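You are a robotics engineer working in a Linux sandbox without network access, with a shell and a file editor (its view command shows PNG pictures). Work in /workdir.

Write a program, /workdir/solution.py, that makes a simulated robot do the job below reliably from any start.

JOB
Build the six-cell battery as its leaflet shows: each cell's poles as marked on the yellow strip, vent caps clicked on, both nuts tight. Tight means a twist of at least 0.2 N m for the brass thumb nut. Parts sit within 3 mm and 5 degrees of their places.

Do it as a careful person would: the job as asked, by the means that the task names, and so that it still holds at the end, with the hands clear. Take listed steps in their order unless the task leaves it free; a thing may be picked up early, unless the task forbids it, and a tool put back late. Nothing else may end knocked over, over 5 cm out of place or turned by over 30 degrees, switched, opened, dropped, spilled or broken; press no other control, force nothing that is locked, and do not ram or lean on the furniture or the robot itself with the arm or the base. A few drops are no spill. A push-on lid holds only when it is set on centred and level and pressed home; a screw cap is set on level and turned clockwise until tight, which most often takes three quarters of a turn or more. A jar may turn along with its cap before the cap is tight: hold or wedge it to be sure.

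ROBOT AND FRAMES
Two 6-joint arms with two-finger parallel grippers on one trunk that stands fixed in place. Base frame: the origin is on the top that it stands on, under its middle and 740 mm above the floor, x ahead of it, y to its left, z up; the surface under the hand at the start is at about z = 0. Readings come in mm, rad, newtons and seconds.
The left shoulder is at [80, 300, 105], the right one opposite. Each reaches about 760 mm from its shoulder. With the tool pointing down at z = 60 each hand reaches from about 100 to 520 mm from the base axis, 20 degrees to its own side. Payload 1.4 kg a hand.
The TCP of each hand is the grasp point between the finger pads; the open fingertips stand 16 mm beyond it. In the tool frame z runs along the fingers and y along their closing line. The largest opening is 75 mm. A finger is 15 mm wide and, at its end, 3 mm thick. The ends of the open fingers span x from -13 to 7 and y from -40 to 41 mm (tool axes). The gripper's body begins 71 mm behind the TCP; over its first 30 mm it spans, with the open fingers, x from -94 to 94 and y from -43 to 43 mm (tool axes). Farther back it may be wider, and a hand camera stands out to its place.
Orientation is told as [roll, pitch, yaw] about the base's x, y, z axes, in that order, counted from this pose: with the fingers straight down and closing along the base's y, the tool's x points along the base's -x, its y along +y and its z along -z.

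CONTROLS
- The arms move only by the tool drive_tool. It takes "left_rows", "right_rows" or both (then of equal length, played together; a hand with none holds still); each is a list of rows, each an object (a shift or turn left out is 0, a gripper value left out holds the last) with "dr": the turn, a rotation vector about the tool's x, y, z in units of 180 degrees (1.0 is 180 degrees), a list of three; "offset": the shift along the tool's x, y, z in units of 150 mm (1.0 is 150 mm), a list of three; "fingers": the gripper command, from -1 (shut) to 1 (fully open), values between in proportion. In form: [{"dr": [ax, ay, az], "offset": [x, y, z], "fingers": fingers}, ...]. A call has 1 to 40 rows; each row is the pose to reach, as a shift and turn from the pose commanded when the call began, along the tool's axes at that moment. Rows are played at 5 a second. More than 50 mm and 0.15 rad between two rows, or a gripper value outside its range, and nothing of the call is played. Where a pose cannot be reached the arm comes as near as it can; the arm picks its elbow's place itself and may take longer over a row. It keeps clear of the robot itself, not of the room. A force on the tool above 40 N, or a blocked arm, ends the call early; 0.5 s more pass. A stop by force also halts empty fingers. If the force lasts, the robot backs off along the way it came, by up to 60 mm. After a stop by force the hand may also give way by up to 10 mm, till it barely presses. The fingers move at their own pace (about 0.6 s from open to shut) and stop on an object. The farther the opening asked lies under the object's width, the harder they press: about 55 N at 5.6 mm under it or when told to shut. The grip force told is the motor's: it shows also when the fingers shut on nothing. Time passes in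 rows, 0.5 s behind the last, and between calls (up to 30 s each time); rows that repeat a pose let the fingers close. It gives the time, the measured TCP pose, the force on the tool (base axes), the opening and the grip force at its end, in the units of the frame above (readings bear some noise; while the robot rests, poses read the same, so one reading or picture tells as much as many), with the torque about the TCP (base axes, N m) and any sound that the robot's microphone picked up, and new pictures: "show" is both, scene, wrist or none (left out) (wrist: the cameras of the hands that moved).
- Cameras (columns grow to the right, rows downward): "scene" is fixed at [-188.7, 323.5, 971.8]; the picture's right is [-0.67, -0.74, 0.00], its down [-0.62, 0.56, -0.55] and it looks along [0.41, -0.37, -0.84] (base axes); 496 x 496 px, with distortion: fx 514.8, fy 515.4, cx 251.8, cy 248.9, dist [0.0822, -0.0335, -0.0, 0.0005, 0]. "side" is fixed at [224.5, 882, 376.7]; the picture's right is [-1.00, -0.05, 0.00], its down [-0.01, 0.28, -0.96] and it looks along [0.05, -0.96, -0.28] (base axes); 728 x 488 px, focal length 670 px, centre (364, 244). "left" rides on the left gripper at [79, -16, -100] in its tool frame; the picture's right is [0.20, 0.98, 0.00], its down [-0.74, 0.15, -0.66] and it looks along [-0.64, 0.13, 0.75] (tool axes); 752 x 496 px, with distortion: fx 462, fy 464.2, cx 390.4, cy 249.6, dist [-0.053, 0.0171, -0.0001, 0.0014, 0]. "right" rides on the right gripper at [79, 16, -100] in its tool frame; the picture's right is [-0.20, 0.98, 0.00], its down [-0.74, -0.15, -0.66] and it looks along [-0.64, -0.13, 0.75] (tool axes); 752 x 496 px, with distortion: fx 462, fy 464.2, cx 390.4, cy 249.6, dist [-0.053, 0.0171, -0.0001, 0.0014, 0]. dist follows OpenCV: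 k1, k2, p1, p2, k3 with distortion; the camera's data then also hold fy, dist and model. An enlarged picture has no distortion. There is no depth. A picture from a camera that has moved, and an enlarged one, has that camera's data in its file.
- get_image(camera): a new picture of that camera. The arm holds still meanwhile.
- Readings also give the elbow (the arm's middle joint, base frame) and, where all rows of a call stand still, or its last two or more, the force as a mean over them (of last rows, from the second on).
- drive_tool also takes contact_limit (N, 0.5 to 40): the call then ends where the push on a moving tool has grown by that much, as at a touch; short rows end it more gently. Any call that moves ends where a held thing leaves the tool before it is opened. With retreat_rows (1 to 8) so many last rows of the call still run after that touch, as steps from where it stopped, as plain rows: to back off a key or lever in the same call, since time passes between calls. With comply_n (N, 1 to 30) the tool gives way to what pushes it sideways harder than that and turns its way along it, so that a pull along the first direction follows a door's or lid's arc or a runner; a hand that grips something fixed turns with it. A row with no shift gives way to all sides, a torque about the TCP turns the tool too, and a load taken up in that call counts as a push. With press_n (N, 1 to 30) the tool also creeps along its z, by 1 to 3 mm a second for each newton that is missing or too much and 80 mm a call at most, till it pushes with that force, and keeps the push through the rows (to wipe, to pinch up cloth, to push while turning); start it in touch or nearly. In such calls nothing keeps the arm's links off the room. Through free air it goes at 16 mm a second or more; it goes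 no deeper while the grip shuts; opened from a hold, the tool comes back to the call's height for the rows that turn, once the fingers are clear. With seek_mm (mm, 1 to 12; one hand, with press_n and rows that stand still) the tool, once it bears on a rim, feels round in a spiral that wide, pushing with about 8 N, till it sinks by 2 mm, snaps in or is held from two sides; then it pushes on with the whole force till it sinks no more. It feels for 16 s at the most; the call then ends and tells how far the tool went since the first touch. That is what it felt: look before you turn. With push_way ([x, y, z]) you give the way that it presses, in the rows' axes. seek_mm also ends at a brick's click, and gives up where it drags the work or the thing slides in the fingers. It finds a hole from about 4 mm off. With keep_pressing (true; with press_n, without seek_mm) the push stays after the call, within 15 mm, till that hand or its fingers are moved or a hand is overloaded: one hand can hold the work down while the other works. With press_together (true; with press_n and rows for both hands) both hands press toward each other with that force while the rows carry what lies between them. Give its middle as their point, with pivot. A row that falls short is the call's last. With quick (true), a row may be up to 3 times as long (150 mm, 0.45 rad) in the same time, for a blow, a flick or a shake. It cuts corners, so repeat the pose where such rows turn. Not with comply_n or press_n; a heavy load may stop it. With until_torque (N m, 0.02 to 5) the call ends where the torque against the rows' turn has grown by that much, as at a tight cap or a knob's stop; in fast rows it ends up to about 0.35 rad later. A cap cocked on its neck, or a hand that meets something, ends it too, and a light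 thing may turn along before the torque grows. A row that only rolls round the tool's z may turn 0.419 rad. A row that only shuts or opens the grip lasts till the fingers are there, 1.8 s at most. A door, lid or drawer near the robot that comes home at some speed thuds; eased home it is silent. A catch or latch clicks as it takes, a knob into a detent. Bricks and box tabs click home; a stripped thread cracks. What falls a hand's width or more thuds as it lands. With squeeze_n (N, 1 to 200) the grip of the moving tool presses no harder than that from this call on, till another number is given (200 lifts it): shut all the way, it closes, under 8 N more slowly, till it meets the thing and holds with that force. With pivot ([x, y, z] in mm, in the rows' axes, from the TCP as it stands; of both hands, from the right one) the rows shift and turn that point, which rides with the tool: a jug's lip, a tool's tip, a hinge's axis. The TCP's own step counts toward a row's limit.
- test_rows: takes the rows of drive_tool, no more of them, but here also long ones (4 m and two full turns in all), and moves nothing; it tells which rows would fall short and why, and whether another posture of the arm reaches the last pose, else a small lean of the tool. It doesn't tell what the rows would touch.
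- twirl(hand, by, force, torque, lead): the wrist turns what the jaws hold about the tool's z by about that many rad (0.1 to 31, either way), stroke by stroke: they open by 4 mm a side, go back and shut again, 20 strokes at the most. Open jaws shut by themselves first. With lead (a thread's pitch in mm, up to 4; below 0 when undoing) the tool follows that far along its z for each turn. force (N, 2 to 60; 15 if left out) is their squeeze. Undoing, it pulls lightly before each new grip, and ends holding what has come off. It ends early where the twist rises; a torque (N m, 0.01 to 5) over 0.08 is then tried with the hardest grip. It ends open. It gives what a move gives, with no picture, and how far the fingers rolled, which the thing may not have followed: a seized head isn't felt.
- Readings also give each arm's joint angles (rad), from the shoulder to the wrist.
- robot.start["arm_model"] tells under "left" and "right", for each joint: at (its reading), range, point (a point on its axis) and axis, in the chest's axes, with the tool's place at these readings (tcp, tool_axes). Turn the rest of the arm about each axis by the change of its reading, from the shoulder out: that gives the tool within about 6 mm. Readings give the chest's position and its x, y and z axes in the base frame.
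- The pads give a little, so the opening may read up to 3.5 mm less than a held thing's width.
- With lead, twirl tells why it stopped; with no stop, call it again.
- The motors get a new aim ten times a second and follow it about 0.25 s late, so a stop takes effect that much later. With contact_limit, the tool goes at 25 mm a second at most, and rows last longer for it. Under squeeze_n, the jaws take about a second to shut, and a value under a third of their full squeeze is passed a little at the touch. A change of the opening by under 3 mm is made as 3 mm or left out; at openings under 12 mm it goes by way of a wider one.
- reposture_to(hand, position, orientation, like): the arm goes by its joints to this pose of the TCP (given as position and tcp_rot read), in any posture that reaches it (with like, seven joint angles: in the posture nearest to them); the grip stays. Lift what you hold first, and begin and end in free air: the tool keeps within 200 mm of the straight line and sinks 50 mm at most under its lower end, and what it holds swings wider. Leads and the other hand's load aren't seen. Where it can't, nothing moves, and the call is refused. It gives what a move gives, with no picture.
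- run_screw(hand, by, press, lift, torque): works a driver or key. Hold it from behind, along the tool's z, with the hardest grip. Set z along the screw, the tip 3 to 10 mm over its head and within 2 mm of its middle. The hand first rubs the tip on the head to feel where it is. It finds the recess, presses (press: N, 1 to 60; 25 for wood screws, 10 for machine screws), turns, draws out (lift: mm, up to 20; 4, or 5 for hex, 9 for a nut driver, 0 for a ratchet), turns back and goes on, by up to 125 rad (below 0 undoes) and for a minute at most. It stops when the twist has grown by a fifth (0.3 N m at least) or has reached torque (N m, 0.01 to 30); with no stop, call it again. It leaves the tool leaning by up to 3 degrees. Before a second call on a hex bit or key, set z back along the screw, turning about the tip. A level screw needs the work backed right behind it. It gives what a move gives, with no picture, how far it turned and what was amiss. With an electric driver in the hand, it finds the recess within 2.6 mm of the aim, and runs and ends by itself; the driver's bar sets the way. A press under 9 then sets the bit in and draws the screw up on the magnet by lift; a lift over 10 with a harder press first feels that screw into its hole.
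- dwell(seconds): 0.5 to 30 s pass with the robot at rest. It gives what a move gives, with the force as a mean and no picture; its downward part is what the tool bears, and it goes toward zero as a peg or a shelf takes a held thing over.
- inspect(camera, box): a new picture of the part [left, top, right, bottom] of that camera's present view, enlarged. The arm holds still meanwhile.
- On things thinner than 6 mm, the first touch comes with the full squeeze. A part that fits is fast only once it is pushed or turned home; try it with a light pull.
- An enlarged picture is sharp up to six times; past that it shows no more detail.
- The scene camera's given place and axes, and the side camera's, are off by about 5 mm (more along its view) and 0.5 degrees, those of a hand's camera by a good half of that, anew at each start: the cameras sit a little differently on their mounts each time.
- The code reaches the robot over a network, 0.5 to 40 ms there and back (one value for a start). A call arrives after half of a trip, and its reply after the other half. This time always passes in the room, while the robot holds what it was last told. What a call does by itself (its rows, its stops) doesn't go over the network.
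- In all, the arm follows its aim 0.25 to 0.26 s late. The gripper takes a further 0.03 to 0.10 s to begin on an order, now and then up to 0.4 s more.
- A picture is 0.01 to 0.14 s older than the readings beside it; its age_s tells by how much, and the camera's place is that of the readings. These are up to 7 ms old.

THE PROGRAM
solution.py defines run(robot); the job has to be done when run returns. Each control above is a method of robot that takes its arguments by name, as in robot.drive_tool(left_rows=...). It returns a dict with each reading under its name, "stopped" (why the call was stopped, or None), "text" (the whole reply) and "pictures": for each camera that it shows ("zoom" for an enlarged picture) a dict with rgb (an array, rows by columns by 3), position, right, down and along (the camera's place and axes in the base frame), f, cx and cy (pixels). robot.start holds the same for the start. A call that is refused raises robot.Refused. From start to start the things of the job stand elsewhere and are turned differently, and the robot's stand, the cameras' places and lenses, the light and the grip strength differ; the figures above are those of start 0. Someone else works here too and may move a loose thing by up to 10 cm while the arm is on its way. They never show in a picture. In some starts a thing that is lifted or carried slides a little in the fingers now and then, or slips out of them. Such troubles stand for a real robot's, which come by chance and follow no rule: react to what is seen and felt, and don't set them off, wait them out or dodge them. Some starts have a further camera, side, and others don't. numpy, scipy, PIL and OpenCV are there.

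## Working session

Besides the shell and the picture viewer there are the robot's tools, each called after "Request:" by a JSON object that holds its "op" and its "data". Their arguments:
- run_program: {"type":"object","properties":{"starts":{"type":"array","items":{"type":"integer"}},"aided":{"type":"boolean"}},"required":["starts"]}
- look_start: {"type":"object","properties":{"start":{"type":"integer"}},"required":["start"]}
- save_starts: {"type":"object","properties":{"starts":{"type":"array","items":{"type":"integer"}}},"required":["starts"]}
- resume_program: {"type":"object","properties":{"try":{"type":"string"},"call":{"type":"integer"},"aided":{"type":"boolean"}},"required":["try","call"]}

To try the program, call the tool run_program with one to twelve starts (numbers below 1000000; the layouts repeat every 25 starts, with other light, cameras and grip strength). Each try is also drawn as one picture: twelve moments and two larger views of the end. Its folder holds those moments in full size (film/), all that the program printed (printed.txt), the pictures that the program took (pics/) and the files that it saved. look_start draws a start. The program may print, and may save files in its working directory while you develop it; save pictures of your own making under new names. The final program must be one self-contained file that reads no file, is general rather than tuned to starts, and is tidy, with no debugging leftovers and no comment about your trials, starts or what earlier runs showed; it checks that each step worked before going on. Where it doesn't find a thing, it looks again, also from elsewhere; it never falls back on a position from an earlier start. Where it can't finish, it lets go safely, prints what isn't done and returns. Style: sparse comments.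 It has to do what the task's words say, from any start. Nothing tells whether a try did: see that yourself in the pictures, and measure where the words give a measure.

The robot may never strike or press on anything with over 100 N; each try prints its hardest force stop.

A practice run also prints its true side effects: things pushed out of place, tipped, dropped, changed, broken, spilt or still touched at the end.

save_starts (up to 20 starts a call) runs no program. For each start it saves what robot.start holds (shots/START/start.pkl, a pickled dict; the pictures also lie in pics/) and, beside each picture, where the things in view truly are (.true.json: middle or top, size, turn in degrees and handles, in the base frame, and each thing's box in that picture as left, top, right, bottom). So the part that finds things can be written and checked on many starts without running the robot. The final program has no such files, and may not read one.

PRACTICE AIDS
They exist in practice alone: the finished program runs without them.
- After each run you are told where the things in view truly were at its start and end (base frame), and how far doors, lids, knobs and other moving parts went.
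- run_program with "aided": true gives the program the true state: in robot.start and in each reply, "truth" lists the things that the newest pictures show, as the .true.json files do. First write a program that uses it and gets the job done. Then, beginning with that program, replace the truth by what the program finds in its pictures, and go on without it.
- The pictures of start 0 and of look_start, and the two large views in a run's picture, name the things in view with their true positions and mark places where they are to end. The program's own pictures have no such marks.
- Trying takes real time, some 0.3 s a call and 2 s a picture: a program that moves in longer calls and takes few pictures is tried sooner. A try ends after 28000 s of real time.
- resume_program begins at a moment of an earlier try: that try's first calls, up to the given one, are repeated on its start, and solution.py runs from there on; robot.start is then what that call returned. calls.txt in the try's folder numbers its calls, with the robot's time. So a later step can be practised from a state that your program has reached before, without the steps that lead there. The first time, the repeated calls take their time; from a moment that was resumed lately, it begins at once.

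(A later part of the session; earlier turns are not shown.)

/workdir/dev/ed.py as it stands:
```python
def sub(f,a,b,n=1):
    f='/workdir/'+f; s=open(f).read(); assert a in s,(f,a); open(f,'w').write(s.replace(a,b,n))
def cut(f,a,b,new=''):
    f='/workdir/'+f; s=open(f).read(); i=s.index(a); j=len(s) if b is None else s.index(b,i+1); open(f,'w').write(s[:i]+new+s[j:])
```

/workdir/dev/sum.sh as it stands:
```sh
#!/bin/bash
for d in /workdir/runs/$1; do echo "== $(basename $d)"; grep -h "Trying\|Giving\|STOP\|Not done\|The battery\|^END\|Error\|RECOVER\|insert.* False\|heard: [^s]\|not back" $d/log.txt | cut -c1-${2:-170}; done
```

Request:
{"op": "run_program", "data": {"starts": [217,223,218,219,221,222]}}

```text
start 217: the program ran to its end; ended at 243 s after 135 calls; force stops 0; side effects: none; picture: runs/047_start217/film.png
truly, at the start (base frame, mm): blue cell carrier middle [250.0, -32.0, 72.0], turned -177.0 degrees; wet cell middle [125.0, -177.0, 53.0], turned -89.0 degrees; wet cell middle [339.0, 181.0, 53.0], turned -64.0 degrees; wet cell middle [268.0, 88.0, 53.0], turned -21.0 degrees; wet cell middle [52.0, 94.0, 53.0], turned -26.0 degrees; wet cell middle [302.0, -227.0, 53.0], turned 174.0 degrees; wet cell middle [481.0, 163.0, 53.0], turned 77.0 degrees; cell link middle [132.0, -561.0, 12.0], turned -174.0 degrees; cell link middle [420.0, -445.0, 12.0], turned -108.0 degrees; cell link middle [330.0, -129.0, 12.0], turned -106.0 degrees; cell link middle [307.0, -459.0, 12.0], turned -162.0 degrees; cell link middle [206.0, -247.0, 12.0], turned -78.0 degrees; clear cover middle [468.0, -43.0, 20.0], turned 90.0 degrees; vent cap middle [466.0, -482.0, 8.0], turned -56.0 degrees; vent cap middle [396.0, -324.0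, 8.0], turned 43.0 degrees; vent cap middle [422.0, -536.0, 8.0], turned -67.0 degrees
truly, at the end (base frame, mm): blue cell carrier middle [250.0, -32.0, 72.0], turned -177.0 degrees; wet cell middle [125.0, -177.0, 53.0], turned -89.0 degrees; wet cell middle [187.0, -36.0, 61.0], turned -176.0 degrees; wet cell middle [229.0, -33.0, 61.0], turned 3.0 degrees; wet cell middle [355.0, -26.0, 61.0], turned -176.0 degrees; wet cell middle [271.0, -31.0, 61.0], turned -176.0 degrees; wet cell middle [481.0, 163.0, 53.0], turned 77.0 degrees; cell link middle [132.0, -561.0, 12.0], turned -174.0 degrees; cell link middle [420.0, -445.0, 12.0], turned -108.0 degrees; cell link middle [307.0, -459.0, 12.0], turned -162.0 degrees; cell link middle [206.0, -247.0, 12.0], turned -78.0 degrees; clear cover middle [468.0, -43.0, 20.0], turned 90.0 degrees; vent cap middle [466.0, -482.0, 8.0], turned -56.0 degrees; vent cap middle [396.0, -324.0, 8.0], turned 43.0 degrees; vent cap middle [422.0, -536.0, 8.0], turned -67.0 degrees; vent cap middle [371.0, -495.0, 8.0], turned 173.0 degrees
ValueError('setting an array element with a sequence. The requested array has an inhomogeneous shape after 1 dimensions. The detected shape was (4,) + inhomogeneous part.')

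start 223: the program ran to its end; ended at 179 s after 108 calls; force stops 0; side effects: none; picture: runs/047_start223/film.png
truly, at the start (base frame, mm): blue cell carrier middle [336.0, -168.0, 72.0], turned -83.0 degrees; wet cell middle [136.0, -167.0, 53.0], turned 82.0 degrees; wet cell middle [332.0, 227.0, 53.0], turned -81.0 degrees; wet cell middle [267.0, 54.0, 53.0], turned -135.0 degrees; wet cell middle [195.0, 107.0, 53.0], turned -154.0 degrees; wet cell middle [592.0, 165.0, 53.0], turned 85.0 degrees; wet cell middle [343.0, 47.0, 53.0], turned 16.0 degrees; cell link middle [477.0, -370.0, 12.0], turned -18.0 degrees; cell link middle [385.0, -451.0, 12.0], turned 165.0 degrees; cell link middle [332.0, -536.0, 12.0], turned 31.0 degrees; cell link middle [54.0, -511.0, 12.0], turned -105.0 degrees; cell link middle [174.0, -292.0, 12.0], turned -163.0 degrees; clear cover middle [465.0, -117.0, 20.0], turned 100.0 degrees; vent cap middle [452.0, -592.0, 8.0], turned -7.0 degrees; vent cap middle [235.0, -294.0, 8.0], turned 70.0 degrees; vent cap middle [202.0, -455.0, 8.0], turned -6.0 degrees
truly, at the end (base frame, mm): blue cell carrier middle [336.0, -168.0, 72.0], turned -83.0 degrees; wet cell middle [136.0, -167.0, 53.0], turned 82.0 degrees; wet cell middle [332.0, 227.0, 53.0], turned -81.0 degrees; wet cell middle [333.0, -148.0, 61.0], turned -83.0 degrees; wet cell middle [323.0, -65.0, 61.0], turned -83.0 degrees; wet cell middle [592.0, 165.0, 53.0], turned 85.0 degrees; wet cell middle [343.0, -231.0, 61.0], turned -83.0 degrees; cell link middle [477.0, -370.0, 12.0], turned -18.0 degrees; cell link middle [385.0, -451.0, 12.0], turned 165.0 degrees; cell link middle [332.0, -536.0, 12.0], turned 31.0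 degrees; cell link middle [54.0, -511.0, 12.0], turned -105.0 degrees; cell link middle [174.0, -292.0, 12.0], turned -163.0 degrees; clear cover middle [465.0, -117.0, 20.0], turned 100.0 degrees; vent cap middle [452.0, -592.0, 8.0], turned -7.0 degrees; vent cap middle [235.0, -294.0, 8.0], turned 70.0 degrees; vent cap middle [202.0, -455.0, 8.0], turned -6.0 degrees
ValueError('setting an array element with a sequence. The requested array has an inhomogeneous shape after 1 dimensions. The detected shape was (4,) + inhomogeneous part.')

start 218: the program ran to its end; ended at 1642 s after 964 calls; force stops 0; side effects: none; picture: runs/047_start218/film.png
truly, at the start (base frame, mm): blue cell carrier middle [355.0, 95.0, 72.0], turned 89.0 degrees; wet cell middle [136.0, 56.0, 53.0], turned -72.0 degrees; wet cell middle [543.0, 414.0, 53.0], turned -114.0 degrees; wet cell middle [469.0, 301.0, 53.0], turned 50.0 degrees; wet cell middle [252.0, 100.0, 53.0], turned -5.0 degrees; wet cell middle [212.0, 237.0, 53.0], turned 118.0 degrees; wet cell middle [303.0, 387.0, 53.0], turned 125.0 degrees; cell link middle [263.0, -380.0, 12.0], turned 64.0 degrees; cell link middle [103.0, -47.0, 12.0], turned -83.0 degrees; cell link middle [468.0, -227.0, 12.0], turned 146.0 degrees; cell link middle [335.0, -254.0, 12.0], turned 115.0 degrees; cell link middle [169.0, -303.0, 12.0], turned -134.0 degrees; clear cover middle [454.0, 42.0, 20.0], turned -92.0 degrees; vent cap middle [243.0, 29.0, 8.0], turned 45.0 degrees; vent cap middle [646.0, -300.0, 8.0], turned -170.0 degrees; vent cap middle [321.0, -140.0, 8.0], turned 9.0 degrees
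truly, at the end (base frame, mm): blue cell carrier middle [355.0, 96.0, 72.0], turned 89.0 degrees; wet cell middle [356.0, 201.0, 60.0], turned -91.0 degrees; wet cell middle [354.0, 32.0, 60.0], turned -91.0 degrees; wet cell middle [355.0, 116.0, 61.0], turned -91.0 degrees; wet cell middle [354.0, 74.0, 60.0], turned 89.0 degrees; wet cell middle [354.0, -10.0, 61.0], turned 89.0 degrees; wet cell middle [355.0, 159.0, 60.0], turned 89.0 degrees; cell link middle [371.0, 54.0, 112.0], turned -90.0 degrees; cell link middle [338.0, 180.0, 112.0], turned -90.0 degrees; cell link middle [337.0, 95.0, 113.0], turned -91.0 degrees; cell link middle [336.0, 11.0, 113.0], turned -91.0 degrees; cell link middle [373.0, 138.0, 112.0], turned 90.0 degrees; clear cover middle [355.0, 97.0, 144.0], turned -91.0 degrees; vent cap middle [354.0, 32.0, 106.0], turned 45.0 degrees; vent cap middle [355.0, 116.0, 106.0], turned -176.0 degrees; vent cap middle [354.0, -10.0, 106.0], turned 5.0 degrees
The battery is built.

start 219: the program ran to its end; ended at 275 s after 158 calls; force stops 0; side effects: none; picture: runs/047_start219/film.png
truly, at the start (base frame, mm): blue cell carrier middle [344.0, 4.0, 72.0], turned -96.0 degrees; wet cell middle [123.0, 101.0, 53.0], turned -13.0 degrees; wet cell middle [248.0, 329.0, 53.0], turned -76.0 degrees; wet cell middle [270.0, 440.0, 53.0], turned -13.0 degrees; wet cell middle [385.0, 295.0, 53.0], turned -123.0 degrees; wet cell middle [153.0, 183.0, 53.0], turned 1.0 degrees; wet cell middle [462.0, 249.0, 53.0], turned -30.0 degrees; cell link middle [298.0, -272.0, 12.0], turned -118.0 degrees; cell link middle [150.0, -154.0, 12.0], turned 128.0 degrees; cell link middle [350.0, -361.0, 12.0], turned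 146.0 degrees; cell link middle [235.0, -161.0, 12.0], turned -180.0 degrees; cell link middle [457.0, -203.0, 12.0], turned -45.0 degrees; clear cover middle [453.0, 2.0, 20.0], turned -88.0 degrees; vent cap middle [243.0, 112.0, 8.0], turned -109.0 degrees; vent cap middle [537.0, -307.0, 8.0], turned 124.0 degrees; vent cap middle [390.0, -256.0, 8.0], turned -135.0 degrees
truly, at the end (base frame, mm): blue cell carrier middle [344.0, 4.0, 72.0], turned -96.0 degrees; wet cell middle [338.0, -58.0, 61.0], turned -96.0 degrees; wet cell middle [170.0, -61.0, 53.0], turned 134.0 degrees; wet cell middle [355.0, 109.0, 61.0], turned -96.0 degrees; wet cell middle [351.0, 68.0, 61.0], turned 84.0 degrees; wet cell middle [347.0, 25.0, 61.0], turned -96.0 degrees; wet cell middle [462.0, 249.0, 53.0], turned -30.0 degrees; cell link middle [298.0, -272.0, 12.0], turned -118.0 degrees; cell link middle [150.0, -154.0, 12.0], turned 128.0 degrees; cell link middle [350.0, -361.0, 12.0], turned 146.0 degrees; cell link middle [235.0, -161.0, 12.0], turned -180.0 degrees; cell link middle [457.0, -203.0, 12.0], turned -45.0 degrees; clear cover middle [453.0, 2.0, 20.0], turned -88.0 degrees; vent cap middle [243.0, 112.0, 8.0], turned -109.0 degrees; vent cap middle [537.0, -307.0, 8.0], turned 124.0 degrees; vent cap middle [390.0, -256.0, 8.0], turned -135.0 degrees
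ValueError('setting an array element with a sequence. The requested array has an inhomogeneous shape after 1 dimensions. The detected shape was (4,) + inhomogeneous part.')

start 221: the program ran to its end; ended at 72 s after 33 calls; force stops 0; side effects: none; picture: runs/047_start221/film.png
truly, at the start (base frame, mm): blue cell carrier middle [367.0, -143.0, 72.0], turned -94.0 degrees; wet cell middle [251.0, -253.0, 53.0], turned 117.0 degrees; wet cell middle [122.0, 135.0, 53.0], turned 23.0 degrees; wet cell middle [444.0, 148.0, 53.0], turned -178.0 degrees; wet cell middle [233.0, -69.0, 53.0], turned -68.0 degrees; wet cell middle [265.0, 174.0, 53.0], turned 17.0 degrees; wet cell middle [210.0, 238.0, 53.0], turned -1.0 degrees; cell link middle [365.0, -511.0, 12.0], turned -84.0 degrees; cell link middle [268.0, -377.0, 12.0], turned 74.0 degrees; cell link middle [159.0, -133.0, 12.0], turned -53.0 degrees; cell link middle [571.0, -464.0, 12.0], turned -63.0 degrees; cell link middle [252.0, -524.0, 12.0], turned 27.0 degrees; clear cover middle [469.0, -177.0, 20.0], turned -91.0 degrees; vent cap middle [499.0, -528.0, 8.0], turned -87.0 degrees; vent cap middle [183.0, -221.0, 8.0], turned -33.0 degrees; vent cap middle [306.0, -603.0, 8.0], turned -4.0 degrees
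truly, at the end (base frame, mm): blue cell carrier middle [367.0, -143.0, 72.0], turned -94.0 degrees; wet cell middle [251.0, -253.0, 53.0], turned 117.0 degrees; wet cell middle [122.0, 135.0, 53.0], turned 23.0 degrees; wet cell middle [444.0, 148.0, 53.0], turned -178.0 degrees; wet cell middle [233.0, -69.0, 53.0], turned -68.0 degrees; wet cell middle [265.0, 174.0, 53.0], turned 17.0 degrees; wet cell middle [210.0, 238.0, 53.0], turned -1.0 degrees; cell link middle [365.0, -511.0, 12.0], turned -84.0 degrees; cell link middle [268.0, -377.0, 12.0], turned 74.0 degrees; cell link middle [159.0, -133.0, 12.0], turned -53.0 degrees; cell link middle [571.0, -464.0, 12.0], turned -63.0 degrees; cell link middle [252.0, -524.0, 12.0], turned 27.0 degrees; clear cover middle [469.0, -177.0, 20.0], turned -91.0 degrees; vent cap middle [499.0, -528.0, 8.0], turned -87.0 degrees; vent cap middle [183.0, -221.0, 8.0], turned -33.0 degrees; vent cap middle [306.0, -603.0, 8.0], turned -4.0 degrees
ValueError('setting an array element with a sequence. The requested array has an inhomogeneous shape after 1 dimensions. The detected shape was (4,) + inhomogeneous part.')

start 222: the program ran to its end; ended at 1689 s after 998 calls; force stops 0; side effects: none; picture: runs/047_start222/film.png
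truly, at the start (base frame, mm): blue cell carrier middle [357.0, -206.0, 72.0], turned -97.0 degrees; wet cell middle [184.0, 68.0, 53.0], turned -101.0 degrees; wet cell middle [593.0, 51.0, 53.0], turned 83.0 degrees; wet cell middle [395.0, 91.0, 53.0], turned 38.0 degrees; wet cell middle [165.0, 182.0, 53.0], turned -116.0 degrees; wet cell middle [569.0, 114.0, 53.0], turned 93.0 degrees; wet cell middle [495.0, 202.0, 53.0], turned 89.0 degrees; cell link middle [194.0, -547.0, 12.0], turned 33.0 degrees; cell link middle [448.0, -454.0, 12.0], turned 102.0 degrees; cell link middle [225.0, -116.0, 12.0], turned -41.0 degrees; cell link middle [123.0, -418.0, 12.0], turned -51.0 degrees; cell link middle [328.0, -447.0, 12.0], turned 74.0 degrees; clear cover middle [480.0, -138.0, 20.0], turned -97.0 degrees; vent cap middle [185.0, -207.0, 8.0], turned -7.0 degrees; vent cap middle [439.0, -547.0, 8.0], turned -112.0 degrees; vent cap middle [184.0, -410.0, 8.0], turned -109.0 degrees
truly, at the end (base frame, mm): blue cell carrier middle [357.0, -207.0, 72.0], turned -97.0 degrees; wet cell middle [370.0, -102.0, 61.0], turned -97.0 degrees; wet cell middle [345.0, -311.0, 60.0], turned 83.0 degrees; wet cell middle [360.0, -186.0, 60.0], turned -97.0 degrees; wet cell middle [350.0, -269.0, 60.0], turned -97.0 degrees; wet cell middle [355.0, -227.0, 60.0], turned 83.0 degrees; wet cell middle [365.0, -144.0, 60.0], turned 83.0 degrees; cell link middle [374.0, -208.0, 112.0], turned -98.0 degrees; cell link middle [384.0, -125.0, 113.0], turned -97.0 degrees; cell link middle [365.0, -292.0, 112.0], turned 83.0 degrees; cell link middle [344.0, -162.0, 112.0], turned -97.0 degrees; cell link middle [335.0, -246.0, 112.0], turned 84.0 degrees; clear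 cover middle [358.0, -208.0, 144.0], turned -97.0 degrees; vent cap middle [355.0, -227.0, 106.0], turned 19.0 degrees; vent cap middle [360.0, -186.0, 106.0], turned -28.0 degrees; vent cap middle [345.0, -311.0, 106.0], turned -154.0 degrees
The battery is built.
```

```bash
cd /workdir; grep -A22 Traceback runs/047_start221/log.txt | cut -c1-200; grep -A22 Traceback runs/047_start217/log.txt | tail -6 | cut -c1-200; cat src/70_space.py; cat dev/p34.py
```

```text
Traceback (most recent call last):
  File "solution.py", line 2642, in play
    try: job.build()
         ~~~~~~~~~^^
  File "solution.py", line 2505, in build
    self.insist(self.advance, 9)
    ~~~~~~~~~~~^^^^^^^^^^^^^^^^^
  File "solution.py", line 2490, in insist
    return step()
  File "solution.py", line 2567, in <lambda>
    old=getattr(cls,name); setattr(cls,name,lambda s,*a,**k:f(old,s,*a,**k))
                                                            ~^^^^^^^^^^^^^^
  File "solution.py", line 2626, in _
    dump(s,'job%04d.pkl'%D.n); print('ADVANCE',D.n,'t=%.0f'%D.t,'cpu=%.0f'%time.process_time(),'done',sum(bool(p.part) for l in s.steps for p in l),'things',len(s.world.things)); return old(s)
                                                                                                                                                                                          ~~~^^^
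  File "solution.py", line 2459, in advance
    self.take(arm, part, later)
    ~~~~~~~~~^^^^^^^^^^^^^^^^^^
  File "solution.py", line 2567, in <lambda>
    old=getattr(cls,name); setattr(cls,name,lambda s,*a,**k:f(old,s,*a,**k))
                                                            ~^^^^^^^^^^^^^^
  File "solution.py", line 2613, in _
    r=old(s,*a,**k); x=fmt(s,r,*a)
    ~~~~~~~~~^^^^^^^^^^^^^^^^^^
  File "solution.py", line 2567, in <lambda>
    old=getattr(cls,name); setattr(cls,name,lambda s,*a,**k:f(old,s,*a,**k))
                                                            ~^^^^^^^^^^^^^^
  File "solution.py", line 2613, in _
    r=old(s,*a,**k); x=fmt(s,r,*a)


# ---------------------------------------------------------------- keeping clear

class Trouble(Exception):
    """A step went wrong; the job can go on from a fresh look."""


class Space:
    FAR, MARGINS, UPRIGHT = 40.0, (18, 13, 10, 8, 5), 26 * DEG

    def __init__(self, world, arms):
        self.world, self.arms = world, arms
        Q = np.random.default_rng(1).uniform((-2.2, -0.9, 0.6, 0.3, -0.5, -1.9), (2.2, 0.8, 2.3, 1.45, 0.5, 1.9), (20000, 6))
        T = arms[0].chain.tool(Q)
        lowest = carry(T, np.array([(0, 0, 16), (105, 0, -100), (-90, 0, -60)]))[..., 2].min(1)
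        self.perches = Q[(lowest > 165) & (T[:, 2, 3] < 380) & (T[:, 2, 2] < -0.45) & ((T @ camera_mount(1))[:, 2, 2] < -0.55)]

    def gaps(self, arm, Q, opening, load=None, skip=None):
        """Gaps (mm) to the room and to each part, by row of joint angles. load: carried points in the tool's frame."""
        Q = np.atleast_2d(Q)
        P, r = arm.balls(Q, opening)
        hand, big = len(r) - 14, np.nonzero(r[:-14] > 12.5)[0]
        found = [arm.own_gaps(Q, opening, (P, r))]
        r = r + 4 * (r > 12.5)
        if load is not None:
            load = carry(arm.where(Q), load)
            P, r = np.concatenate([P, load], 1), np.r_[r, np.zeros(load.shape[1])]
            found = [np.minimum(found[0], pole_gaps(load).min(1) - 8)]
        floor = self.world.floor
        walls = np.minimum(P[..., :2] - floor.lo, floor.hi - P[..., :2]).min(-1) - 8
        clutter = np.maximum(floor.at(floor.apart, P), P[..., 2] - floor.at(floor.height, P) + 99 * (floor.at(floor.height, P) == 0))
        found += [(a - r).min(1) for a in (P[..., 2] + 5 * (r < 5), walls, clutter)]

        def near(lo, hi, Pl, measure):
            gap = np.full(P.shape[:2], self.FAR)
            close = (np.maximum(lo - Pl, Pl - hi).max(-1) < r + self.FAR)
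            if close.any():
                gap[close] = measure(Pl[close]) - np.broadcast_to(r, close.shape)[close]
            found.append(gap.min(1))

        other = self.arms[arm is self.arms[0]]
        middles, radii = other.balls(other.rest, other.opening)
        big = np.r_[0, len(FINGER_BALLS), big, hand:hand + 14]
        middles, radii = middles[0, big], radii[big] + 15
        near(middles.min(0) - 60, middles.max(0) + 60, P, lambda Pl: (norm(Pl[:, None] - middles) - radii).min(1))
        lo, hi = P.min((0, 1)) - 90, P.max((0, 1)) + 90
        for thing in self.world.things:
            T, shape = thing.where(), thing.shape
            middle, doubt = move(T, shape.middle), 7 * (thing.kind == 'leaflet')
            if thing is not skip and thing is not arm.held and np.maximum(lo - middle, middle - hi).max() < shape.size:
                near(shape.lo - doubt, shape.hi + doubt, move(inv(T), P), lambda Pl: box_gaps(Pl, shape.hull) - doubt)
        return np.minimum(np.array(found).T, self.FAR)

    def route(self, arm, goal, level=True):
        """A path of joint angles to the goal, high where it can be, and the speed that its clearance allows."""
        load = arm.held and move(arm.held.T, arm.held.shape.skin)
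        opening = max(arm.opening, arm.width)
        wet = level and arm.held and arm.held.kind == 'cell' and max(lean(arm.where(q) @ arm.held.T) for q in (arm.q, goal)) < 40 * DEG
        ends = self.gaps(arm, np.array([arm.q, goal]), opening, load).min(1) - 1.5
        lowest = np.array([(0, 0, 16)]) if load is None else load
        rng, cruise = np.random.default_rng(2), 20 + (POST_TOP if self.world.all('carrier') else STUD_TOP)

        def lifted(q, back, fold):
            return np.clip(q + (0, -back, fold, -0.5 * fold, 0, 0), arm.chain.low + 0.05, arm.chain.high - 0.05)

        def raised(q, mm):
            away = (arm.where(q)[:3, 3] - arm.chain.base) * (1, 1, 0)
            up, room = arm.solve(pose(mm * Z + unit(away) * np.clip(150 - norm(away), 0, mm)) @ arm.where(q))
            return up if room > 0.03 and abs(up - q).max() < 0.8 else q

        def rated(nodes):
            Q = arm.dense(np.array([arm.q, *nodes, goal]), 0.3)
            Q = arm.levelled(Q) if wet else Q
            T, s = arm.where(Q), arm.lengths(Q)
            low = np.maximum(cruise - carry(T, lowest)[..., 2].min(1), 0)
            tipped = np.arccos(np.clip(T[:, 2, :3] @ arm.held.T[:3, 2], -1, 1)) if wet else 0 * s
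            if tipped.max() > max(self.UPRIGHT, tipped[0] + 0.01, tipped[-1] + 0.01) or arm.chain.room(Q).min() < min(0.01, arm.chain.room(arm.q)):
                return np.inf, Q, s
            return s[-1] + 20 * tipped.max() + 0.003 * low[1:] @ norm(np.diff(T[:, :2, 3], axis=0)), Q, s

        lifts = [(0.08, 0), (0.18, 0), (0.3, 0), (0.3, 0.25), (0.5, 0.3), (0.8, 0.7)]
        plain = [[]] + [[lifted(arm.q, *a), lifted(goal, *a)] for a in lifts]
        plain += [[lifted(q, *a)] for a in lifts for q in (arm.q, goal, (arm.q + goal) / 2)]
        tucked = [np.r_[q[0], TUCKED[:4], q[5] / 2] for q in (arm.q, goal)]
        for a, b in ((raised(arm.q, mm), raised(goal, mm)) for mm in (35, 80)):
            plain += [[a, lifted(a, *lift), lifted(b, *lift), b] for lift in ((0, 0), (0.15, 0), (0.3, 0.25))]
            plain += [[a, *tucked, b], [a, lifted(a, 0.15, 0), *tucked, lifted(b, 0.15, 0), b]]
        ways, gaps = [], {}
        for batch, margin in enumerate(self.MARGINS):
            drawn = [[lifted(arm.q, *rng.uniform(0, 0.25 * batch, 2) * (1, 0.6)) + rng.normal(0, 0.03 * batch, 6),
                      lifted((arm.q + goal) / 2, *rng.uniform(0, 0.3 * batch, 2)) + rng.normal(0, 0.1 * batch, 6),
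                      lifted(goal, *rng.uniform(0, 0.25 * batch, 2) * (1, 0.6)) + rng.normal(0, 0.03 * batch, 6)] for _ in range(35)]
            ways += [way for way in map(rated, drawn if batch else plain) if way[0] < np.inf]
            for _, Q, s in sorted(ways, key=lambda way: way[0]):
                if id(Q) not in gaps:
                    gaps[id(Q)] = self.gaps(arm, Q, opening, load).min(1)
                if (gaps[id(Q)] >= np.minimum(np.minimum(ends[0] + 0.4 * margin * s, ends[1] + 0.4 * margin * (s[-1] - s)), margin)).all():
                    return Q, margin / self.MARGINS[0]
        if wet:
            return self.route(arm, goal, False)
        raise Trouble(f'no free way for the {arm.name} arm')

    def vantages(self, arm, frame, points, weights, facing=None):
        """High postures from which the hand's camera shows these points well, best first, each with what it shows."""
        Q = self.perches[(arm.chain.room(self.perches) > 0.05) & (norm(self.perches[:, None] - arm.perched).min(1) > 0.7)]
        eyes = arm.where(Q) @ arm.mount.T
        rays = points - eyes[:, None, :3, 3]
        P, far = rays @ eyes[:, :3, :3], norm(rays)
        shows = (P[..., 2] > 80) & (frame.at(frame.clear, frame.pixels(P) * 1.08 - 0.08 * frame.centre) > 0) & (far < 640)
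        worth = shows * np.minimum(1, (330 / far) ** 1.5)
        if facing is not None:
            worth *= np.clip(-(rays * facing).sum(-1) / far, 0, 0.7)
        worth = worth @ weights * (1 - 0.04 * abs(Q - arm.q).max(1))
        order = np.argsort(-worth)[:150]
        order = order[(self.gaps(arm, Q[order], arm.opening).min(1) > 35) & (worth[order] > 0)]
        return [(worth[i], Q[i], shows[i]) for i in order[:4]]
from ed import *
sub('src/85_plan.py','''CELL_LINES, ALL_ROUND = [(0, 52), (90, 32), (180, 52), (270, 32)], np.arange(-180, 180, 7.5)
''','''CELL_LINES, ALL_ROUND = [(0, 52), (90, 32), (180, 52), (270, 32)], np.arange(-180, 180, 7.5)
END_ON = dict(tilts=range(-18, 43, 6), slants=(-90, 90))
''')
sub('src/85_plan.py',"holds([(0, 16, 8)], (0, 10, 20), (-90, 90))","holds([(90, 16, 8)], **END_ON)")
sub('src/85_plan.py',"(90, 58, 2)], ALL_ROUND), (0.5","(90, 58, 2)], ALL_ROUND) + holds([(0, 23, 11.5)], **END_ON),\n                           (0.5")
sub('src/85_plan.py',"holds([(0, 25.6, 9.5)], ALL_ROUND), (0.5","holds([(0, 25.6, 9.5)], ALL_ROUND) + holds([(90, 16, 8)], **END_ON), (0.5")
sub('src/90_job.py','''        gaps = np.array([self.space.gaps(arm, Q, width + spare, skip=part)[:, 2:].min() for spare in spares])
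        spare = spares[np.argmax(np.minimum(gaps, spares / 2) + 0.01 * spares)]
''','''        gaps = np.array([self.space.gaps(arm, Q, width + spare, skip=part).min(0) for spare in spares])
        own, gaps = gaps[:, 0], gaps[:, 2:].min(1)
        spare = spares[np.argmax(np.minimum(gaps, spares / 2) + 2 * np.minimum(own, 5) + 0.01 * spares)]
''')
sub('dev/hooks.py',"patience=9;","patience=30;")
```

```bash
cd /workdir; dev/sum.sh '047*' 150; cat src/50_arm.py
```

```text
== 047_start217
ValueError: setting an array element with a sequence. The requested array has an inhomogeneous shape after 1 dimensions. The detected shape was (4,) +
END 135 243.1 real 291
== 047_start218
  insert 338-350 0.4s vent cap 4 False off [3.02 4.81 0.02 0.  ] rel [0.01 3.01 4.82] F [0.1 1.7 6.9] q [ 1.05  0.77  0.81  1.24 -0.52 -0.99]
  insert 352-359 0.3s vent cap 4 False off [0.43 4.63 1.5  0.  ] rel [-0.39  0.04  4.64] F [-0.9 -0.5  6.1] q [ 1.05  0.77  0.81  1.23 -0.53 -0.95]
  insert 361-368 0.5s vent cap 4 False off [1.67 4.52 0.64 0.  ] rel [-1.39 -0.87  4.54] F [0.6 1.3 7.1] q [ 1.05  0.76  0.83  1.25 -0.52 -1.02]
  insert 549-558 0.5s link 4-5 False off [ 2.73 10.41  1.44  0.43] rel [-0.91 -2.55 10.42] F [-1.9 -0.9  6.4] q [0.84 0.89 0.53 1.3  0.44 0.61]
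The battery is built.
END 964 1642.1 real 2064
== 047_start219
ValueError: setting an array element with a sequence. The requested array has an inhomogeneous shape after 1 dimensions. The detected shape was (4,) +
END 158 275.2 real 325
== 047_start221
ValueError: setting an array element with a sequence. The requested array has an inhomogeneous shape after 1 dimensions. The detected shape was (4,) +
END 33 72.5 real 98
== 047_start222
Trying again: the left arm fell short of its aim
RECOVER 636 990.1 [('left', array([ 105., -187.,   51.]), 46.8)]
The battery is built.
END 998 1688.8 real 2139
== 047_start223
ValueError: setting an array element with a sequence. The requested array has an inhomogeneous shape after 1 dimensions. The detected shape was (4,) +
END 108 178.9 real 220


# ---------------------------------------------------------------- one arm

PARK = np.array([0, -0.9, 2.1, 1.3, 0, 0])
TUCKED = np.array([-0.4, 1.8, 1.45, 0, 0])  # slews past the pole and the walls


class Arm:
    """Where an arm truly is, as learnt from pictures, and how far its joints trail their commands."""
    STIFF = np.array([80, 80, 80, 10, 10, 10]) * 1000.0
    SLACK = spread(0.5, 0.15)
    MIDDLE = np.array([0, 0.2, 1.3, 1.1, 0, 0])
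    FOOT = np.array([[-99, -199, -50, 39, 105, 59.0]])

    def __init__(self, belief, start, name):
        self.name, self.side = name, 1 if name == 'left' else -1
        self.chain = Chain(start['arm_model'][name], start['chest position'])
        self.stand = Frame(belief, pose(self.chain.base), spread((8, 8, 3), (0.7, 0.7, 0.3)))
        self.bend = Numbers(belief, np.diag(np.r_[0.008, 0.008, 0.008, 0.04, 0.04, 0.05, [0.004] * 6] ** 2))
        self.tip = Frame(belief, np.eye(4), spread((0.4, 0.4, 1), 0.15))
        self.slack = Frame(belief, np.eye(4), self.SLACK)
        self.mount = Frame(belief, camera_mount(self.side), spread(2.6, 0.25))
        self.body = hand_balls(self.side)
        self.band = np.array([6, 15, 14, 13, 11, 10]) * 1e-3
        self.bias = np.zeros(6)
        self.q, self.held, self.opening, self.gripped, self.adrift = None, None, 75.0, 0.0, False
        self.read(start)
        self.first, self.aimed, self.rest, self.perched, self.refused = self.q, self.q.copy(), PARK, [PARK], []

    def read(self, reply):
        get = lambda key: reply[f'{self.name}_{key}']
        roll, pitch, yaw = get('tcp_rot')
        q = self.chain.solve(pose(get('position'), spin(2, yaw) @ spin(1, pitch) @ spin(0, roll) @ DOWN))[0]
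        rough = self.chain.joints(get('joint angles'))
        q = q if abs(q - rough).max() < 0.02 else rough
        if self.q is not None and abs(q - self.q).max() > 2e-4:
            keep = np.exp(-norm(q - self.q) / 0.6 - 0.15)
            self.slack.fade(keep)
            self.slack.T = nudge(keep * nudge_of(self.slack.T))
            self.slack.loosen((1 - keep ** 2) * self.SLACK)
        self.q, self.width = q, get('grip_width')
        self.posture = dict(hand=self.name, position=get('position'), orientation=get('tcp_rot'), like=get('joint angles'))
        self.force, self.torque = np.array(get('wrist_force')), np.array(get('wrist_torque'))

    def bent(self, q):
        return self.bend.value[:6] + self.bend.value[6:] * (q - self.MIDDLE)

    def links(self, q):
        points, T = self.chain.links(q + self.bent(q))
        stand = self.stand.T @ pose(-self.chain.base)
        return move(stand, points), stand @ T @ self.tip.T @ self.slack.T

    def where(self, q=None):
        return self.links(self.q if q is None else q)[1]

    def solve(self, T):
        q, room = self.chain.solve(pose(self.chain.base) @ inv(self.stand.T) @ T @ inv(self.tip.T @ self.slack.T))
        inside = self.chain.room(q)
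        q = q - self.bent(q)
        return q, np.minimum(self.chain.room(q), np.where(room < inside, room, 9))

    def guess(self):
        q = self.q + self.bent(self.q)
        J = self.chain.jacobian(q)
        joints = Guess(self.chain.tool(q), np.c_[J, J * (self.q - self.MIDDLE)] @ self.bend.A)
        return self.stand.guess() @ pose(-self.chain.base) @ joints @ self.tip.guess() @ self.slack.guess()

    def camera(self):
        return self.guess() @ self.mount.guess()

    def balls(self, q, opening, as_read=False):
        """Balls that fill the hand and then the arm, for each row of joint angles: middles and radii."""
        q = np.atleast_2d(q)
        points, T = (self.chain if as_read else self).links(q)
        hand = np.vstack([FINGER_BALLS, FINGER_BALLS * (1, -1, 1, 1), self.body])
        spreading = np.repeat([Y, -Y, 0 * Y], [len(FINGER_BALLS), len(FINGER_BALLS), len(self.body)], 0)
        shoulder, elbow, wrist, knuckle = points[:, :, None]
        ahead = lambda a: (spin(2, q[:, 0]) @ spin(1, a) @ -X)[:, None]
        crank, motor = elbow + 60 * ahead(q[:, 1] + q[:, 2]), ahead(q[:, 1:4].sum(1))
        t = np.linspace(0, 1, 6)[:, None]
        parts = [carry(T, hand[:, :3] + np.reshape(opening, (-1, 1, 1)) / 2 * spreading), knuckle + 62 * motor,
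                 (2 * knuckle + wrist) / 3 + 35 * motor, crank + t * (wrist - crank), shoulder + t * (elbow - shoulder)]
        return np.concatenate(parts, 1), np.r_[hand[:, 3], 39, 40, 46, 40, 38, 38, 38, 43, 45, 38, 35, 35, 38, 44]

    def own_gaps(self, q, opening, balls=None):
        """Gaps (mm) to the upper arm, both arms' feet and the camera's pole, by row of joint angles.

        The robot guards them by its readings, so they count both as the arm truly stands and as it reads."""
        def gaps(P):
            hand, shoulder, upper = P[:, :-14], P[:, -6, None], (P[:, -1] - P[:, -6])[:, None]
            t = np.clip(((hand - shoulder) * upper).sum(-1) / Chain.UPPER ** 2, 0, 1)
            arm = norm(hand - shoulder - t[..., None] * upper) - np.interp(t, (0.15, 0.3, 1), (50, 39, 41))
            off = np.where(Y, abs(hand), hand) - abs(self.chain.base) * (1, 1, 0)
            foot = box_gaps(abs(off).reshape(-1, 3), self.FOOT).reshape(arm.shape)
            foot = np.minimum(foot, norm(off - 0.51 * self.chain.base * Z) - 58)
            return np.minimum((np.minimum(arm, foot) - core[:-14]).min(1), (pole_gaps(P) - core).min(1) - 2)

        P, r = balls or self.balls(q, opening)
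        core = r * np.where((r > 12.5) & (np.arange(len(r)) < len(r) - 14), 0.6, 1)
        found = gaps(P) - 1
        if (close := found < 45).any():
            found[close] = np.minimum(found[close], gaps(self.balls(q[close], (opening + 0 * found)[close], True)[0]) - 4)
        return np.min([found] + [100 * norm(q - refused) - 10 for refused in self.refused], 0)

    def fell_short(self, C):
        """Notes which of these rows the robot will have refused for its own body's sake."""
        gaps = self.own_gaps(C, self.width)
        if gaps.min() < 12:
            self.refused.append(C[gaps.argmin()])
        elif norm(C[-1] - self.q) > 0.06 and norm(C[-1] - self.rest) > 0.5 and not self.held:
            self.refused.append(C[-1])

    def strain(self, q, force, point=np.zeros(3)):
        """How far the commands must lead the joints for a force (N, base axes) at a point of the tool."""
        local = self.chain.tool(q)[:3, :3].T @ force
        return self.chain.jacobian(q).T @ np.r_[local, np.cross(point, local)] / self.STIFF

    def sag(self, q):
        if self.held is None:
            return self.bias
        return self.bias + self.strain(q, Z * WEIGHT[self.held.kind], move(self.held.T, self.held.shape.middle))

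    def commands(self, Q):
        """Commands that lead a run of joint angles by each joint's friction."""
        lead, rows = np.clip(self.aimed - self.q - self.sag(self.q), -self.band, self.band), []
        for before, q in zip([self.q, *Q], Q):
            lead = np.clip(lead + 4 * (q - before), -self.band, self.band)
            rows.append(q + self.sag(q) + lead)
        return np.array(rows)

    def learn_friction(self, moved):
        way = np.sign(moved) * (abs(moved) > 0.003)
        miss = np.clip(self.aimed - self.q - self.sag(self.q) - way * self.band, -0.012, 0.012) * abs(way)
        self.bias = self.bias + 0.3 * miss
        self.band = np.clip(self.band + 0.12 * way * miss, 0.003, 0.03)
        self.adrift |= abs(self.bias).max() > 0.022

    def rows(self, C):
        here = inv(self.chain.tool(self.aimed))
        steps = [nudge_of(here @ T) for T in self.chain.tool(C)]
        fingers = float(np.clip(self.opening / 37.5 - 1, -1, 1))
        return [dict(offset=(s[:3] / 150).tolist(), dr=(s[3:] / np.pi).tolist(), fingers=fingers) for s in steps]

    def lengths(self, Q):
        """The way along rows of joint angles, counted in rows at full speed."""
        T = self.chain.tool(Q)
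        cos = (np.einsum('nij,nij->n', T[1:, :3, :3], T[:-1, :3, :3]) - 1) / 2
        mm, rad = norm(np.diff(T[:, :3, 3], axis=0)), np.arccos(np.clip(cos, -1, 1))
        return np.r_[0, np.cumsum(np.maximum.reduce([mm / 42, rad / 0.13, abs(np.diff(Q, axis=0)).max(1) / 0.17]))]

    def dense(self, Q, step):
        Q = np.vstack([np.linspace(a, b, 6, endpoint=False) for a, b in zip(Q, Q[1:])] + [Q[-1]])
        s = self.lengths(Q)
        return between(np.linspace(0, s[-1], 2 + int(s[-1] / step)), s, Q)

    def paced(self, Q, speed):
        """A path from here, cut into rows, gentle at both ends."""
        Q = self.dense(np.vstack([self.q, Q]), 0.05)
        s = self.lengths(Q)
        for n in range(2, 999):
            steps = np.minimum(np.minimum(0.3 * np.arange(1, n + 1), 0.1 * 1.8 ** np.arange(n)[::-1]), speed)
            if steps.sum() >= s[-1]:
                return between(np.cumsum(steps) * s[-1] / steps.sum(), s, Q)

    def playable(self, C):
        """Commands with rows put in where a step is too long."""
        C = np.vstack([self.aimed, C])
        while (long := np.nonzero(np.diff(self.lengths(C)) > 1.1)[0]).size:
            C = np.insert(C, long + 1, (C[long] + C[long + 1]) / 2, 0)
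        return C[1:]

    def levelled(self, Q):
        """A path with the wrist turned so that the held part stays as upright as at its ends."""
        v = spin(2, Q[:, 5]) @ (DOWN @ self.held.T[:3, 2])
        pitch = np.pi - np.arctan2(v[:, 0], norm(v[:, 1:])) - Q[:, 1] - Q[:, 2]
        level = np.clip(np.c_[pitch, np.arctan2(v[:, 1], v[:, 2])], self.chain.low[3:5] + 0.05, self.chain.high[3:5] - 0.05)
        ends = (Q[:, 3:5] - level)[[0, -1]]
        return np.c_[Q[:, :3], level + np.linspace(*ends, len(Q)), Q[:, 5]]

    def column(self, parts, grasps, rises):
        """Joint angles that hold parts at heights over their poses, leaning outward as little as reach demands.

        Close to the arm's base the line bends outward. Returns the angles and the leans (inf: out of reach), by part and height."""
        T = np.repeat((parts @ grasps)[:, None], len(rises), 1)
        away = (parts[:, None, :3, 3] - self.chain.base) * (1, 1, 0)
        straight = np.where(grasps[..., 2, 3:] > 50, 42, 21)
        lift = np.outer(rises, Z) + unit(away) * np.clip(1.5 * (rises - straight), 0, np.maximum(130 - norm(away), 0))[..., None]
        across = unit(T[..., :3, 1] * (1, 1, 0))
        between_fingers = unit(away) - across * (unit(away) * across).sum(-1, keepdims=True)
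        lift += between_fingers * (np.minimum(rises, 21) * np.clip((105 - norm(away)) / 30, 0, 0.8) * (straight < 42))[..., None]
        T[..., :3, 3] += lift
        pivot = parts[:, None, :3, 3] + lift
        out = T[..., :3, 3] - T[..., :3, :3] @ self.chain.TIP - self.chain.base
        facing = spin(2, np.arctan2(out[..., 1], out[..., 0]))
        Q, leans = np.zeros(T.shape[:2] + (6,)), np.full(T.shape[:2], np.inf)
        for angle in np.r_[0:12:1.5, 12:50:3] * DEG:
            left = np.isinf(leans)
            if left.any():
                R, Tl = facing[left] @ turn(-Y * angle) @ facing[left].swapaxes(1, 2), T[left]
                Tl[:, :3, 3] -= pivot[left]
                Tl[:, :3] = R @ Tl[:, :3]
                Tl[:, :3, 3] += pivot[left]
                Q[left], room = self.solve(Tl)
                leans[left] = np.where(room > 0.035, angle, np.inf)
        return Q, leans
```

```bash
cd /workdir/dev; cat > p35.py <<'E'
from ed import *
sub('src/90_job.py','''        gaps = np.array([self.space.gaps(arm, Q, width + spare, skip=part).min(0) for spare in spares])
        own, gaps = gaps[:, 0], gaps[:, 2:].min(1)
''','''        gaps = [self.space.gaps(arm, Q, width + spare, skip=part) for spare in spares]
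        own, gaps = np.array([(gap[:, 0].min(), gap[:, 2:].min()) for gap in gaps]).T
''')
E
python3 p35.py; cd ..; grep -n "space.gaps\|self.gaps(" src/*.py | cut -c1-190; grep -n -B14 -A12 "fell short" runs/047_start222/log.txt | cut -c1-220; sed -n 1,135p src/80_rig.py
```

```text
src/70_space.py:60:        ends = self.gaps(arm, np.array([arm.q, goal]), opening, load).min(1) - 1.5
src/70_space.py:97:                    gaps[id(Q)] = self.gaps(arm, Q, opening, load).min(1)
src/70_space.py:116:        order = order[(self.gaps(arm, Q[order], arm.opening).min(1) > 35) & (worth[order] > 0)]
src/80_rig.py:44:        if arm.adrift and self.space.gaps(arm, arm.q, arm.width).min() > 8 and arm.solve(arm.where())[1] > 0.04:
src/85_plan.py:111:            gaps = self.space.gaps(arm, Q.reshape(-1, 6), np.repeat(widths[g] + spare, len(rises)), load, skip)
src/85_plan.py:145:            free[free] = self.space.gaps(arm, Q[free], NUT_OPENING, skip=nut).min(1) > 1
src/85_plan.py:166:        return leans[0, 2] == 0 and np.isfinite(leans).all() and self.space.gaps(arm, Q[0], NUT_OPENING, skip=nut).min() > 1
src/90_job.py:78:        gaps = self.space.gaps(arm, Q, max(arm.opening, arm.width * bool(arm.held)), arm.held and move(arm.held.T, arm.held.shape.bulk))
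src/90_job.py:108:        gaps = [self.space.gaps(arm, Q, width + spare, skip=part) for spare in spares]
src/90_job.py:134:        Q = Q[:1 + np.argmin(np.r_[(room > 0.03) & (self.space.gaps(arm, Q, arm.width)[:, 2:].min(1) > 1), False][1:])]
src/90_job.py:287:        gaps = np.array([self.space.gaps(arm, arm.q, arm.gripped + spare + 1.5)[0, 4:].min() for spare in spares])
447-   look 621 S car=86 cov=73 cel=82 cel=72 lin!0 lin=59 cel!0 cap!0 cap!0 lin!0 cap!0
448-   watch True sd [0.39 0.54 0.47] [0.26 0.33 4.07] rel [ 0.96  0.54 17.33] [ 0.27 -0.12 -0.02]
449-   settle 621 2 [-1.2  1.2 -5.  -0.1 -0.7  0. ] -> [-0.2 -0.5  0.2 -0.  -0.6 -4.8] True
450-   look 624 W car=76 cov=64 cel=75 nut=75
451-   look 625 S car=88 cov=72 cel=82 cel=78 lin!0 lin=58 cel!0 cap!0 cap!0 lin!0 cap!0
452-   watch True sd [0.36 0.5  0.45] [0.23 0.29 4.06] rel [-0.45 -0.93 12.37] [ 0.36 -0.04  4.81]
453-   settle 625 0 [ 0.1 -0.4 -0.  -0.1 -0.6 -4.8] -> [ 0.1 -0.4 -0.  -0.1 -0.6 -4.8] True
454-  insert 621-627 0.9s thumb nut 2 True off [2.05 0.63 2.44 0.  ] rel [0.27 2.03 0.63] F [-2.4  0.6 -0.6] q [-0.13 -0.02  1.7   1.33 -0.31 -1.29]
455-   look 631 W cov=66 car!0 nut=82
456-   watch True sd [0.66 0.43 0.69] [0.6 0.5 1.9] rel [-1.23 -0.39  0.56] [-0.4   0.89 -0.02]
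457-  check 630-632 0.2s thumb nut 2 off [1.29 0.56 0.97 0.  ] rel [-1.23 -0.39  0.56]
458-ADVANCE 632 t=977 cpu=158 done 19 things 22
459-  choose 632-632 0.6s cost 4.4 left nut at [ 100. -190.] -> ['thumb nut 1']
460-   look 635 W nut=77
461:Trying again: the left arm fell short of its aim
462-RECOVER 636 990.1 [('left', array([ 105., -187.,   51.]), 46.8)]
463-   look 638 W 
464-ADVANCE 638 t=992 cpu=160 done 19 things 22
465-   look 639 S car=75 cov=81 cel=79 cel=73 cel=85 cel=79 cel=78 cel=72 lin!0 lin=69 lin!0 lin=70 lin!0 nut=94 cap!0 cap!0 cap!0 cap!0 cap!0 cap!0 lea=96
466-  choose 639-639 0.5s cost 6.0 left nut at [ 100. -190.] -> ['thumb nut 1']
467-   look 642 W nut=79
468-   look 644 W nut=75
469-   settle 644 0 [-1.6  1.3 -0.6  0.4  0.3 -0.5] -> [-1.6  1.3 -0.6  0.4  0.3 -0.5] True
470-   settle 645 0 [-0.6 -0.  -0.2  0.2  0.2 -0.1] -> [-0.6 -0.  -0.2  0.2  0.2 -0.1] True
471-  hold 646-646 0.0s w 24.2 q [-1.34  0.51  1.69  0.37 -0.57 -0.69]
472-   look 648 W nut=69
473-  take 639-648 1.2s w 24.2 in hand [ 9.59 -0.2  20.03] [-0.68  0.01 -0.73]


# ---------------------------------------------------------------- moving and looking

class Rig:
    JOINT_SETS = (np.arange(1, 64)[:, None] >> np.arange(6)) & 1
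    LANDING, LEAST = np.array([2, 2.5, 2.5, 2.5, 2.5, 2.5]) * 1e-3, 0.003

    def __init__(self, robot):
        self.robot, self.belief, self.heard = robot, Belief(), ''
        self.arms = [Arm(self.belief, robot.start, name) for name in ('left', 'right')]
        self.world = World(self.belief)
        self.space = Space(self.world, self.arms)
        self.frames = {name: View(robot.start['pictures'][name]) for name in ('scene', 'left', 'right')}
        for view in self.frames.values():
            view.level(None, view.clear)
        self.woods = {name: view.wood for name, view in self.frames.items()}
        self.scene = Frame(self.belief, self.frames['scene'].given, spread((6, 6, 10), 0.7))

    def drive(self, arm, C, **options):
        C, self.heard = arm.playable(C), ''
        for rows in np.array_split(C, 1 + (len(C) - 1) // 40):
            try:
                reply = self.robot.drive_tool(**{arm.name + '_rows': arm.rows(rows)}, **options)
            except self.robot.Refused as refusal:
                raise Trouble(f'a move was refused: {refusal}')
            arm.aimed, self.heard = rows[-1], self.heard + reply['text']
            for each in self.arms:
                each.read(reply)
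                if reply['stopped']:
                    each.aimed = each.q.copy()
            if 'out of reach' in reply['text'] or 'block' in (reply['stopped'] or ''):
                arm.fell_short(rows)
            if reply['stopped']:
                raise Trouble(f'the {arm.name} arm was stopped: {reply["stopped"]}')
            if 'out of reach' in reply['text']:
                arm.aimed, arm.adrift = arm.q + arm.sag(arm.q), True
                raise Trouble(f'the {arm.name} arm fell short of its aim')
        if arm.held and arm.width < arm.gripped - 4:
            raise Trouble(f'the {arm.held.kind} left the fingers')

    def rebase(self, arm):
        """Rows count from the commanded pose. Where that is in doubt, commands the present one anew."""
        if arm.adrift and self.space.gaps(arm, arm.q, arm.width).min() > 8 and arm.solve(arm.where())[1] > 0.04:
            try:
                reply = self.robot.reposture_to(**arm.posture)
            except self.robot.Refused:
                return
            arm.aimed, arm.bias, arm.adrift = arm.q.copy(), np.zeros(6), False
            arm.read(reply)

    def glide(self, arm, Q, speed=1.0, free=True):
        Q = arm.paced(Q, speed)
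        self.drive(arm, arm.commands(np.vstack([Q, Q[-1]])))
        if free:
            arm.learn_friction(Q[-1] - Q[max(len(Q) - 4, 0)])

    def travel(self, arm, goal, speed=1.0, then=np.zeros((0, 6))):
        other = self.arms[arm is self.arms[0]]
        if abs(other.q - other.rest).max() > 0.1:
            rest, arm.rest = arm.rest, arm.q
            try:
                self.travel(other, other.rest)
            finally:
                arm.rest = rest
        self.rebase(arm)
        Q, allowed = self.space.route(arm, goal)
        self.glide(arm, np.vstack([Q, then]), min(speed, allowed))

    def shut(self, arm, squeeze=200):
        arm.opening = 0.0
        self.drive(arm, [arm.aimed] * (2 + int(arm.width / 25) + 2 * (squeeze < 200)), squeeze_n=squeeze)

    def release(self, arm, opening):
        """Takes all strain off the joints and opens the fingers, no wider than there is room for."""
        self.drive(arm, [arm.q + arm.sag(arm.q)])
        arm.opening = min(opening, 75)
        for _ in range(2):
            self.drive(arm, [arm.aimed] * 2)
            if arm.width > arm.opening - 2:
                return
        arm.opening = arm.width - 0.3
        self.drive(arm, [arm.aimed] * 2)

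    def settle(self, arm, goal, point, within, tries=12):
        """Brings a point of the tool to its goal. Joints stick and slip, so as few of them move as will do."""
        push = np.zeros(6)
        for left in range(tries, -1, -1):
            T, q = arm.where(), arm.q
            miss = np.r_[move(goal, point) - move(T, point), turn_of(goal @ inv(T))] / within
            if norm(miss) < 1 + 0.6 * (1 - left / max(tries, 1)) or not left:
                return norm(miss) < 1.6
            J = adjoint(pose(-T[:3, :3] @ point, T[:3, :3])) @ arm.chain.jacobian(q) / within[:, None]
            Js = J * self.JOINT_SETS[:, None]
            steps = np.linalg.solve(Js.swapaxes(1, 2) @ Js + 30 * np.eye(6), (miss @ Js)[..., None])[..., 0]
            steps = np.sign(steps) * np.maximum(abs(steps), self.LEAST) * self.JOINT_SETS
            steps = np.clip(steps, np.minimum(arm.chain.low + 0.02 - q, 0), np.maximum(arm.chain.high - 0.02 - q, 0))
            step = steps[np.argmin(norm(miss - steps @ J.T) ** 2 + self.JOINT_SETS @ (norm(J.T) * self.LANDING) ** 2)]
            way, rest = np.sign(step), q + arm.sag(q)
            aim = np.where(way, rest + step + way * (arm.band + push), (rest + arm.aimed) / 2)
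            aim = np.clip(aim, arm.chain.low + 0.002, arm.chain.high - 0.002)
            self.drive(arm, [aim + way * np.clip(0.009 - abs(step), 0, 1), aim])
            stuck = (way != 0) & (abs(arm.q - q) < 0.0015)
            push = np.where(stuck, push + 0.003, push * (way == 0))
            arm.learn_friction((arm.q - q) * abs(way))

    def picture(self, arm=None, box=None, fingers=False):
        """A view through that arm's camera, or the scene camera, with the robot taken out."""
        name = arm.name if arm else 'scene'
        reply = self.robot.inspect(camera=name, box=box) if box else self.robot.get_image(camera=name)
        view, eye = View(reply['pictures']['zoom' if box else name], not arm), arm.camera().T if arm else self.scene.T
        if arm and not fingers:
            self.hide_hand(view, arm)
        self.hide_robot(view, eye, arm)
        view.level(self.woods[name], self.world.unhidden(view, eye))
        if not box:
            self.woods[name] = view.wood
        return view

    def hide_robot(self, view, eye, but=None):
        for arm in self.arms:
            if arm is not but:
                P, r = arm.balls(arm.q, arm.width)
                view.hide_balls(move(inv(eye), P[0]), r + 3 + 7 * (r > 12.5))
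        view.hide_balls(move(inv(eye), POLE_BALLS[:, :3]), POLE_BALLS[:, 3] + 5)

    def hide_hand(self, view, arm):
        view.hide(np.array([(x, y, 100) for x in (-200, 200) for y in (35.5, 200)], float))
        for side in (-1, 1):
            for piece in FINGER_PIECES:
                view.hide(move(inv(arm.mount.T), (piece + (0, arm.width / 2, 0)) * (1, side, 1)), 3)

    def anchor(self):
        """Pictures only tell how things stand to each other. This ties them to the base frame, by where the hands began."""
        hands = np.array([(arm.where(arm.first)[:2, 3], arm.chain.tool(arm.first)[:2, 3]) for arm in self.arms])
```

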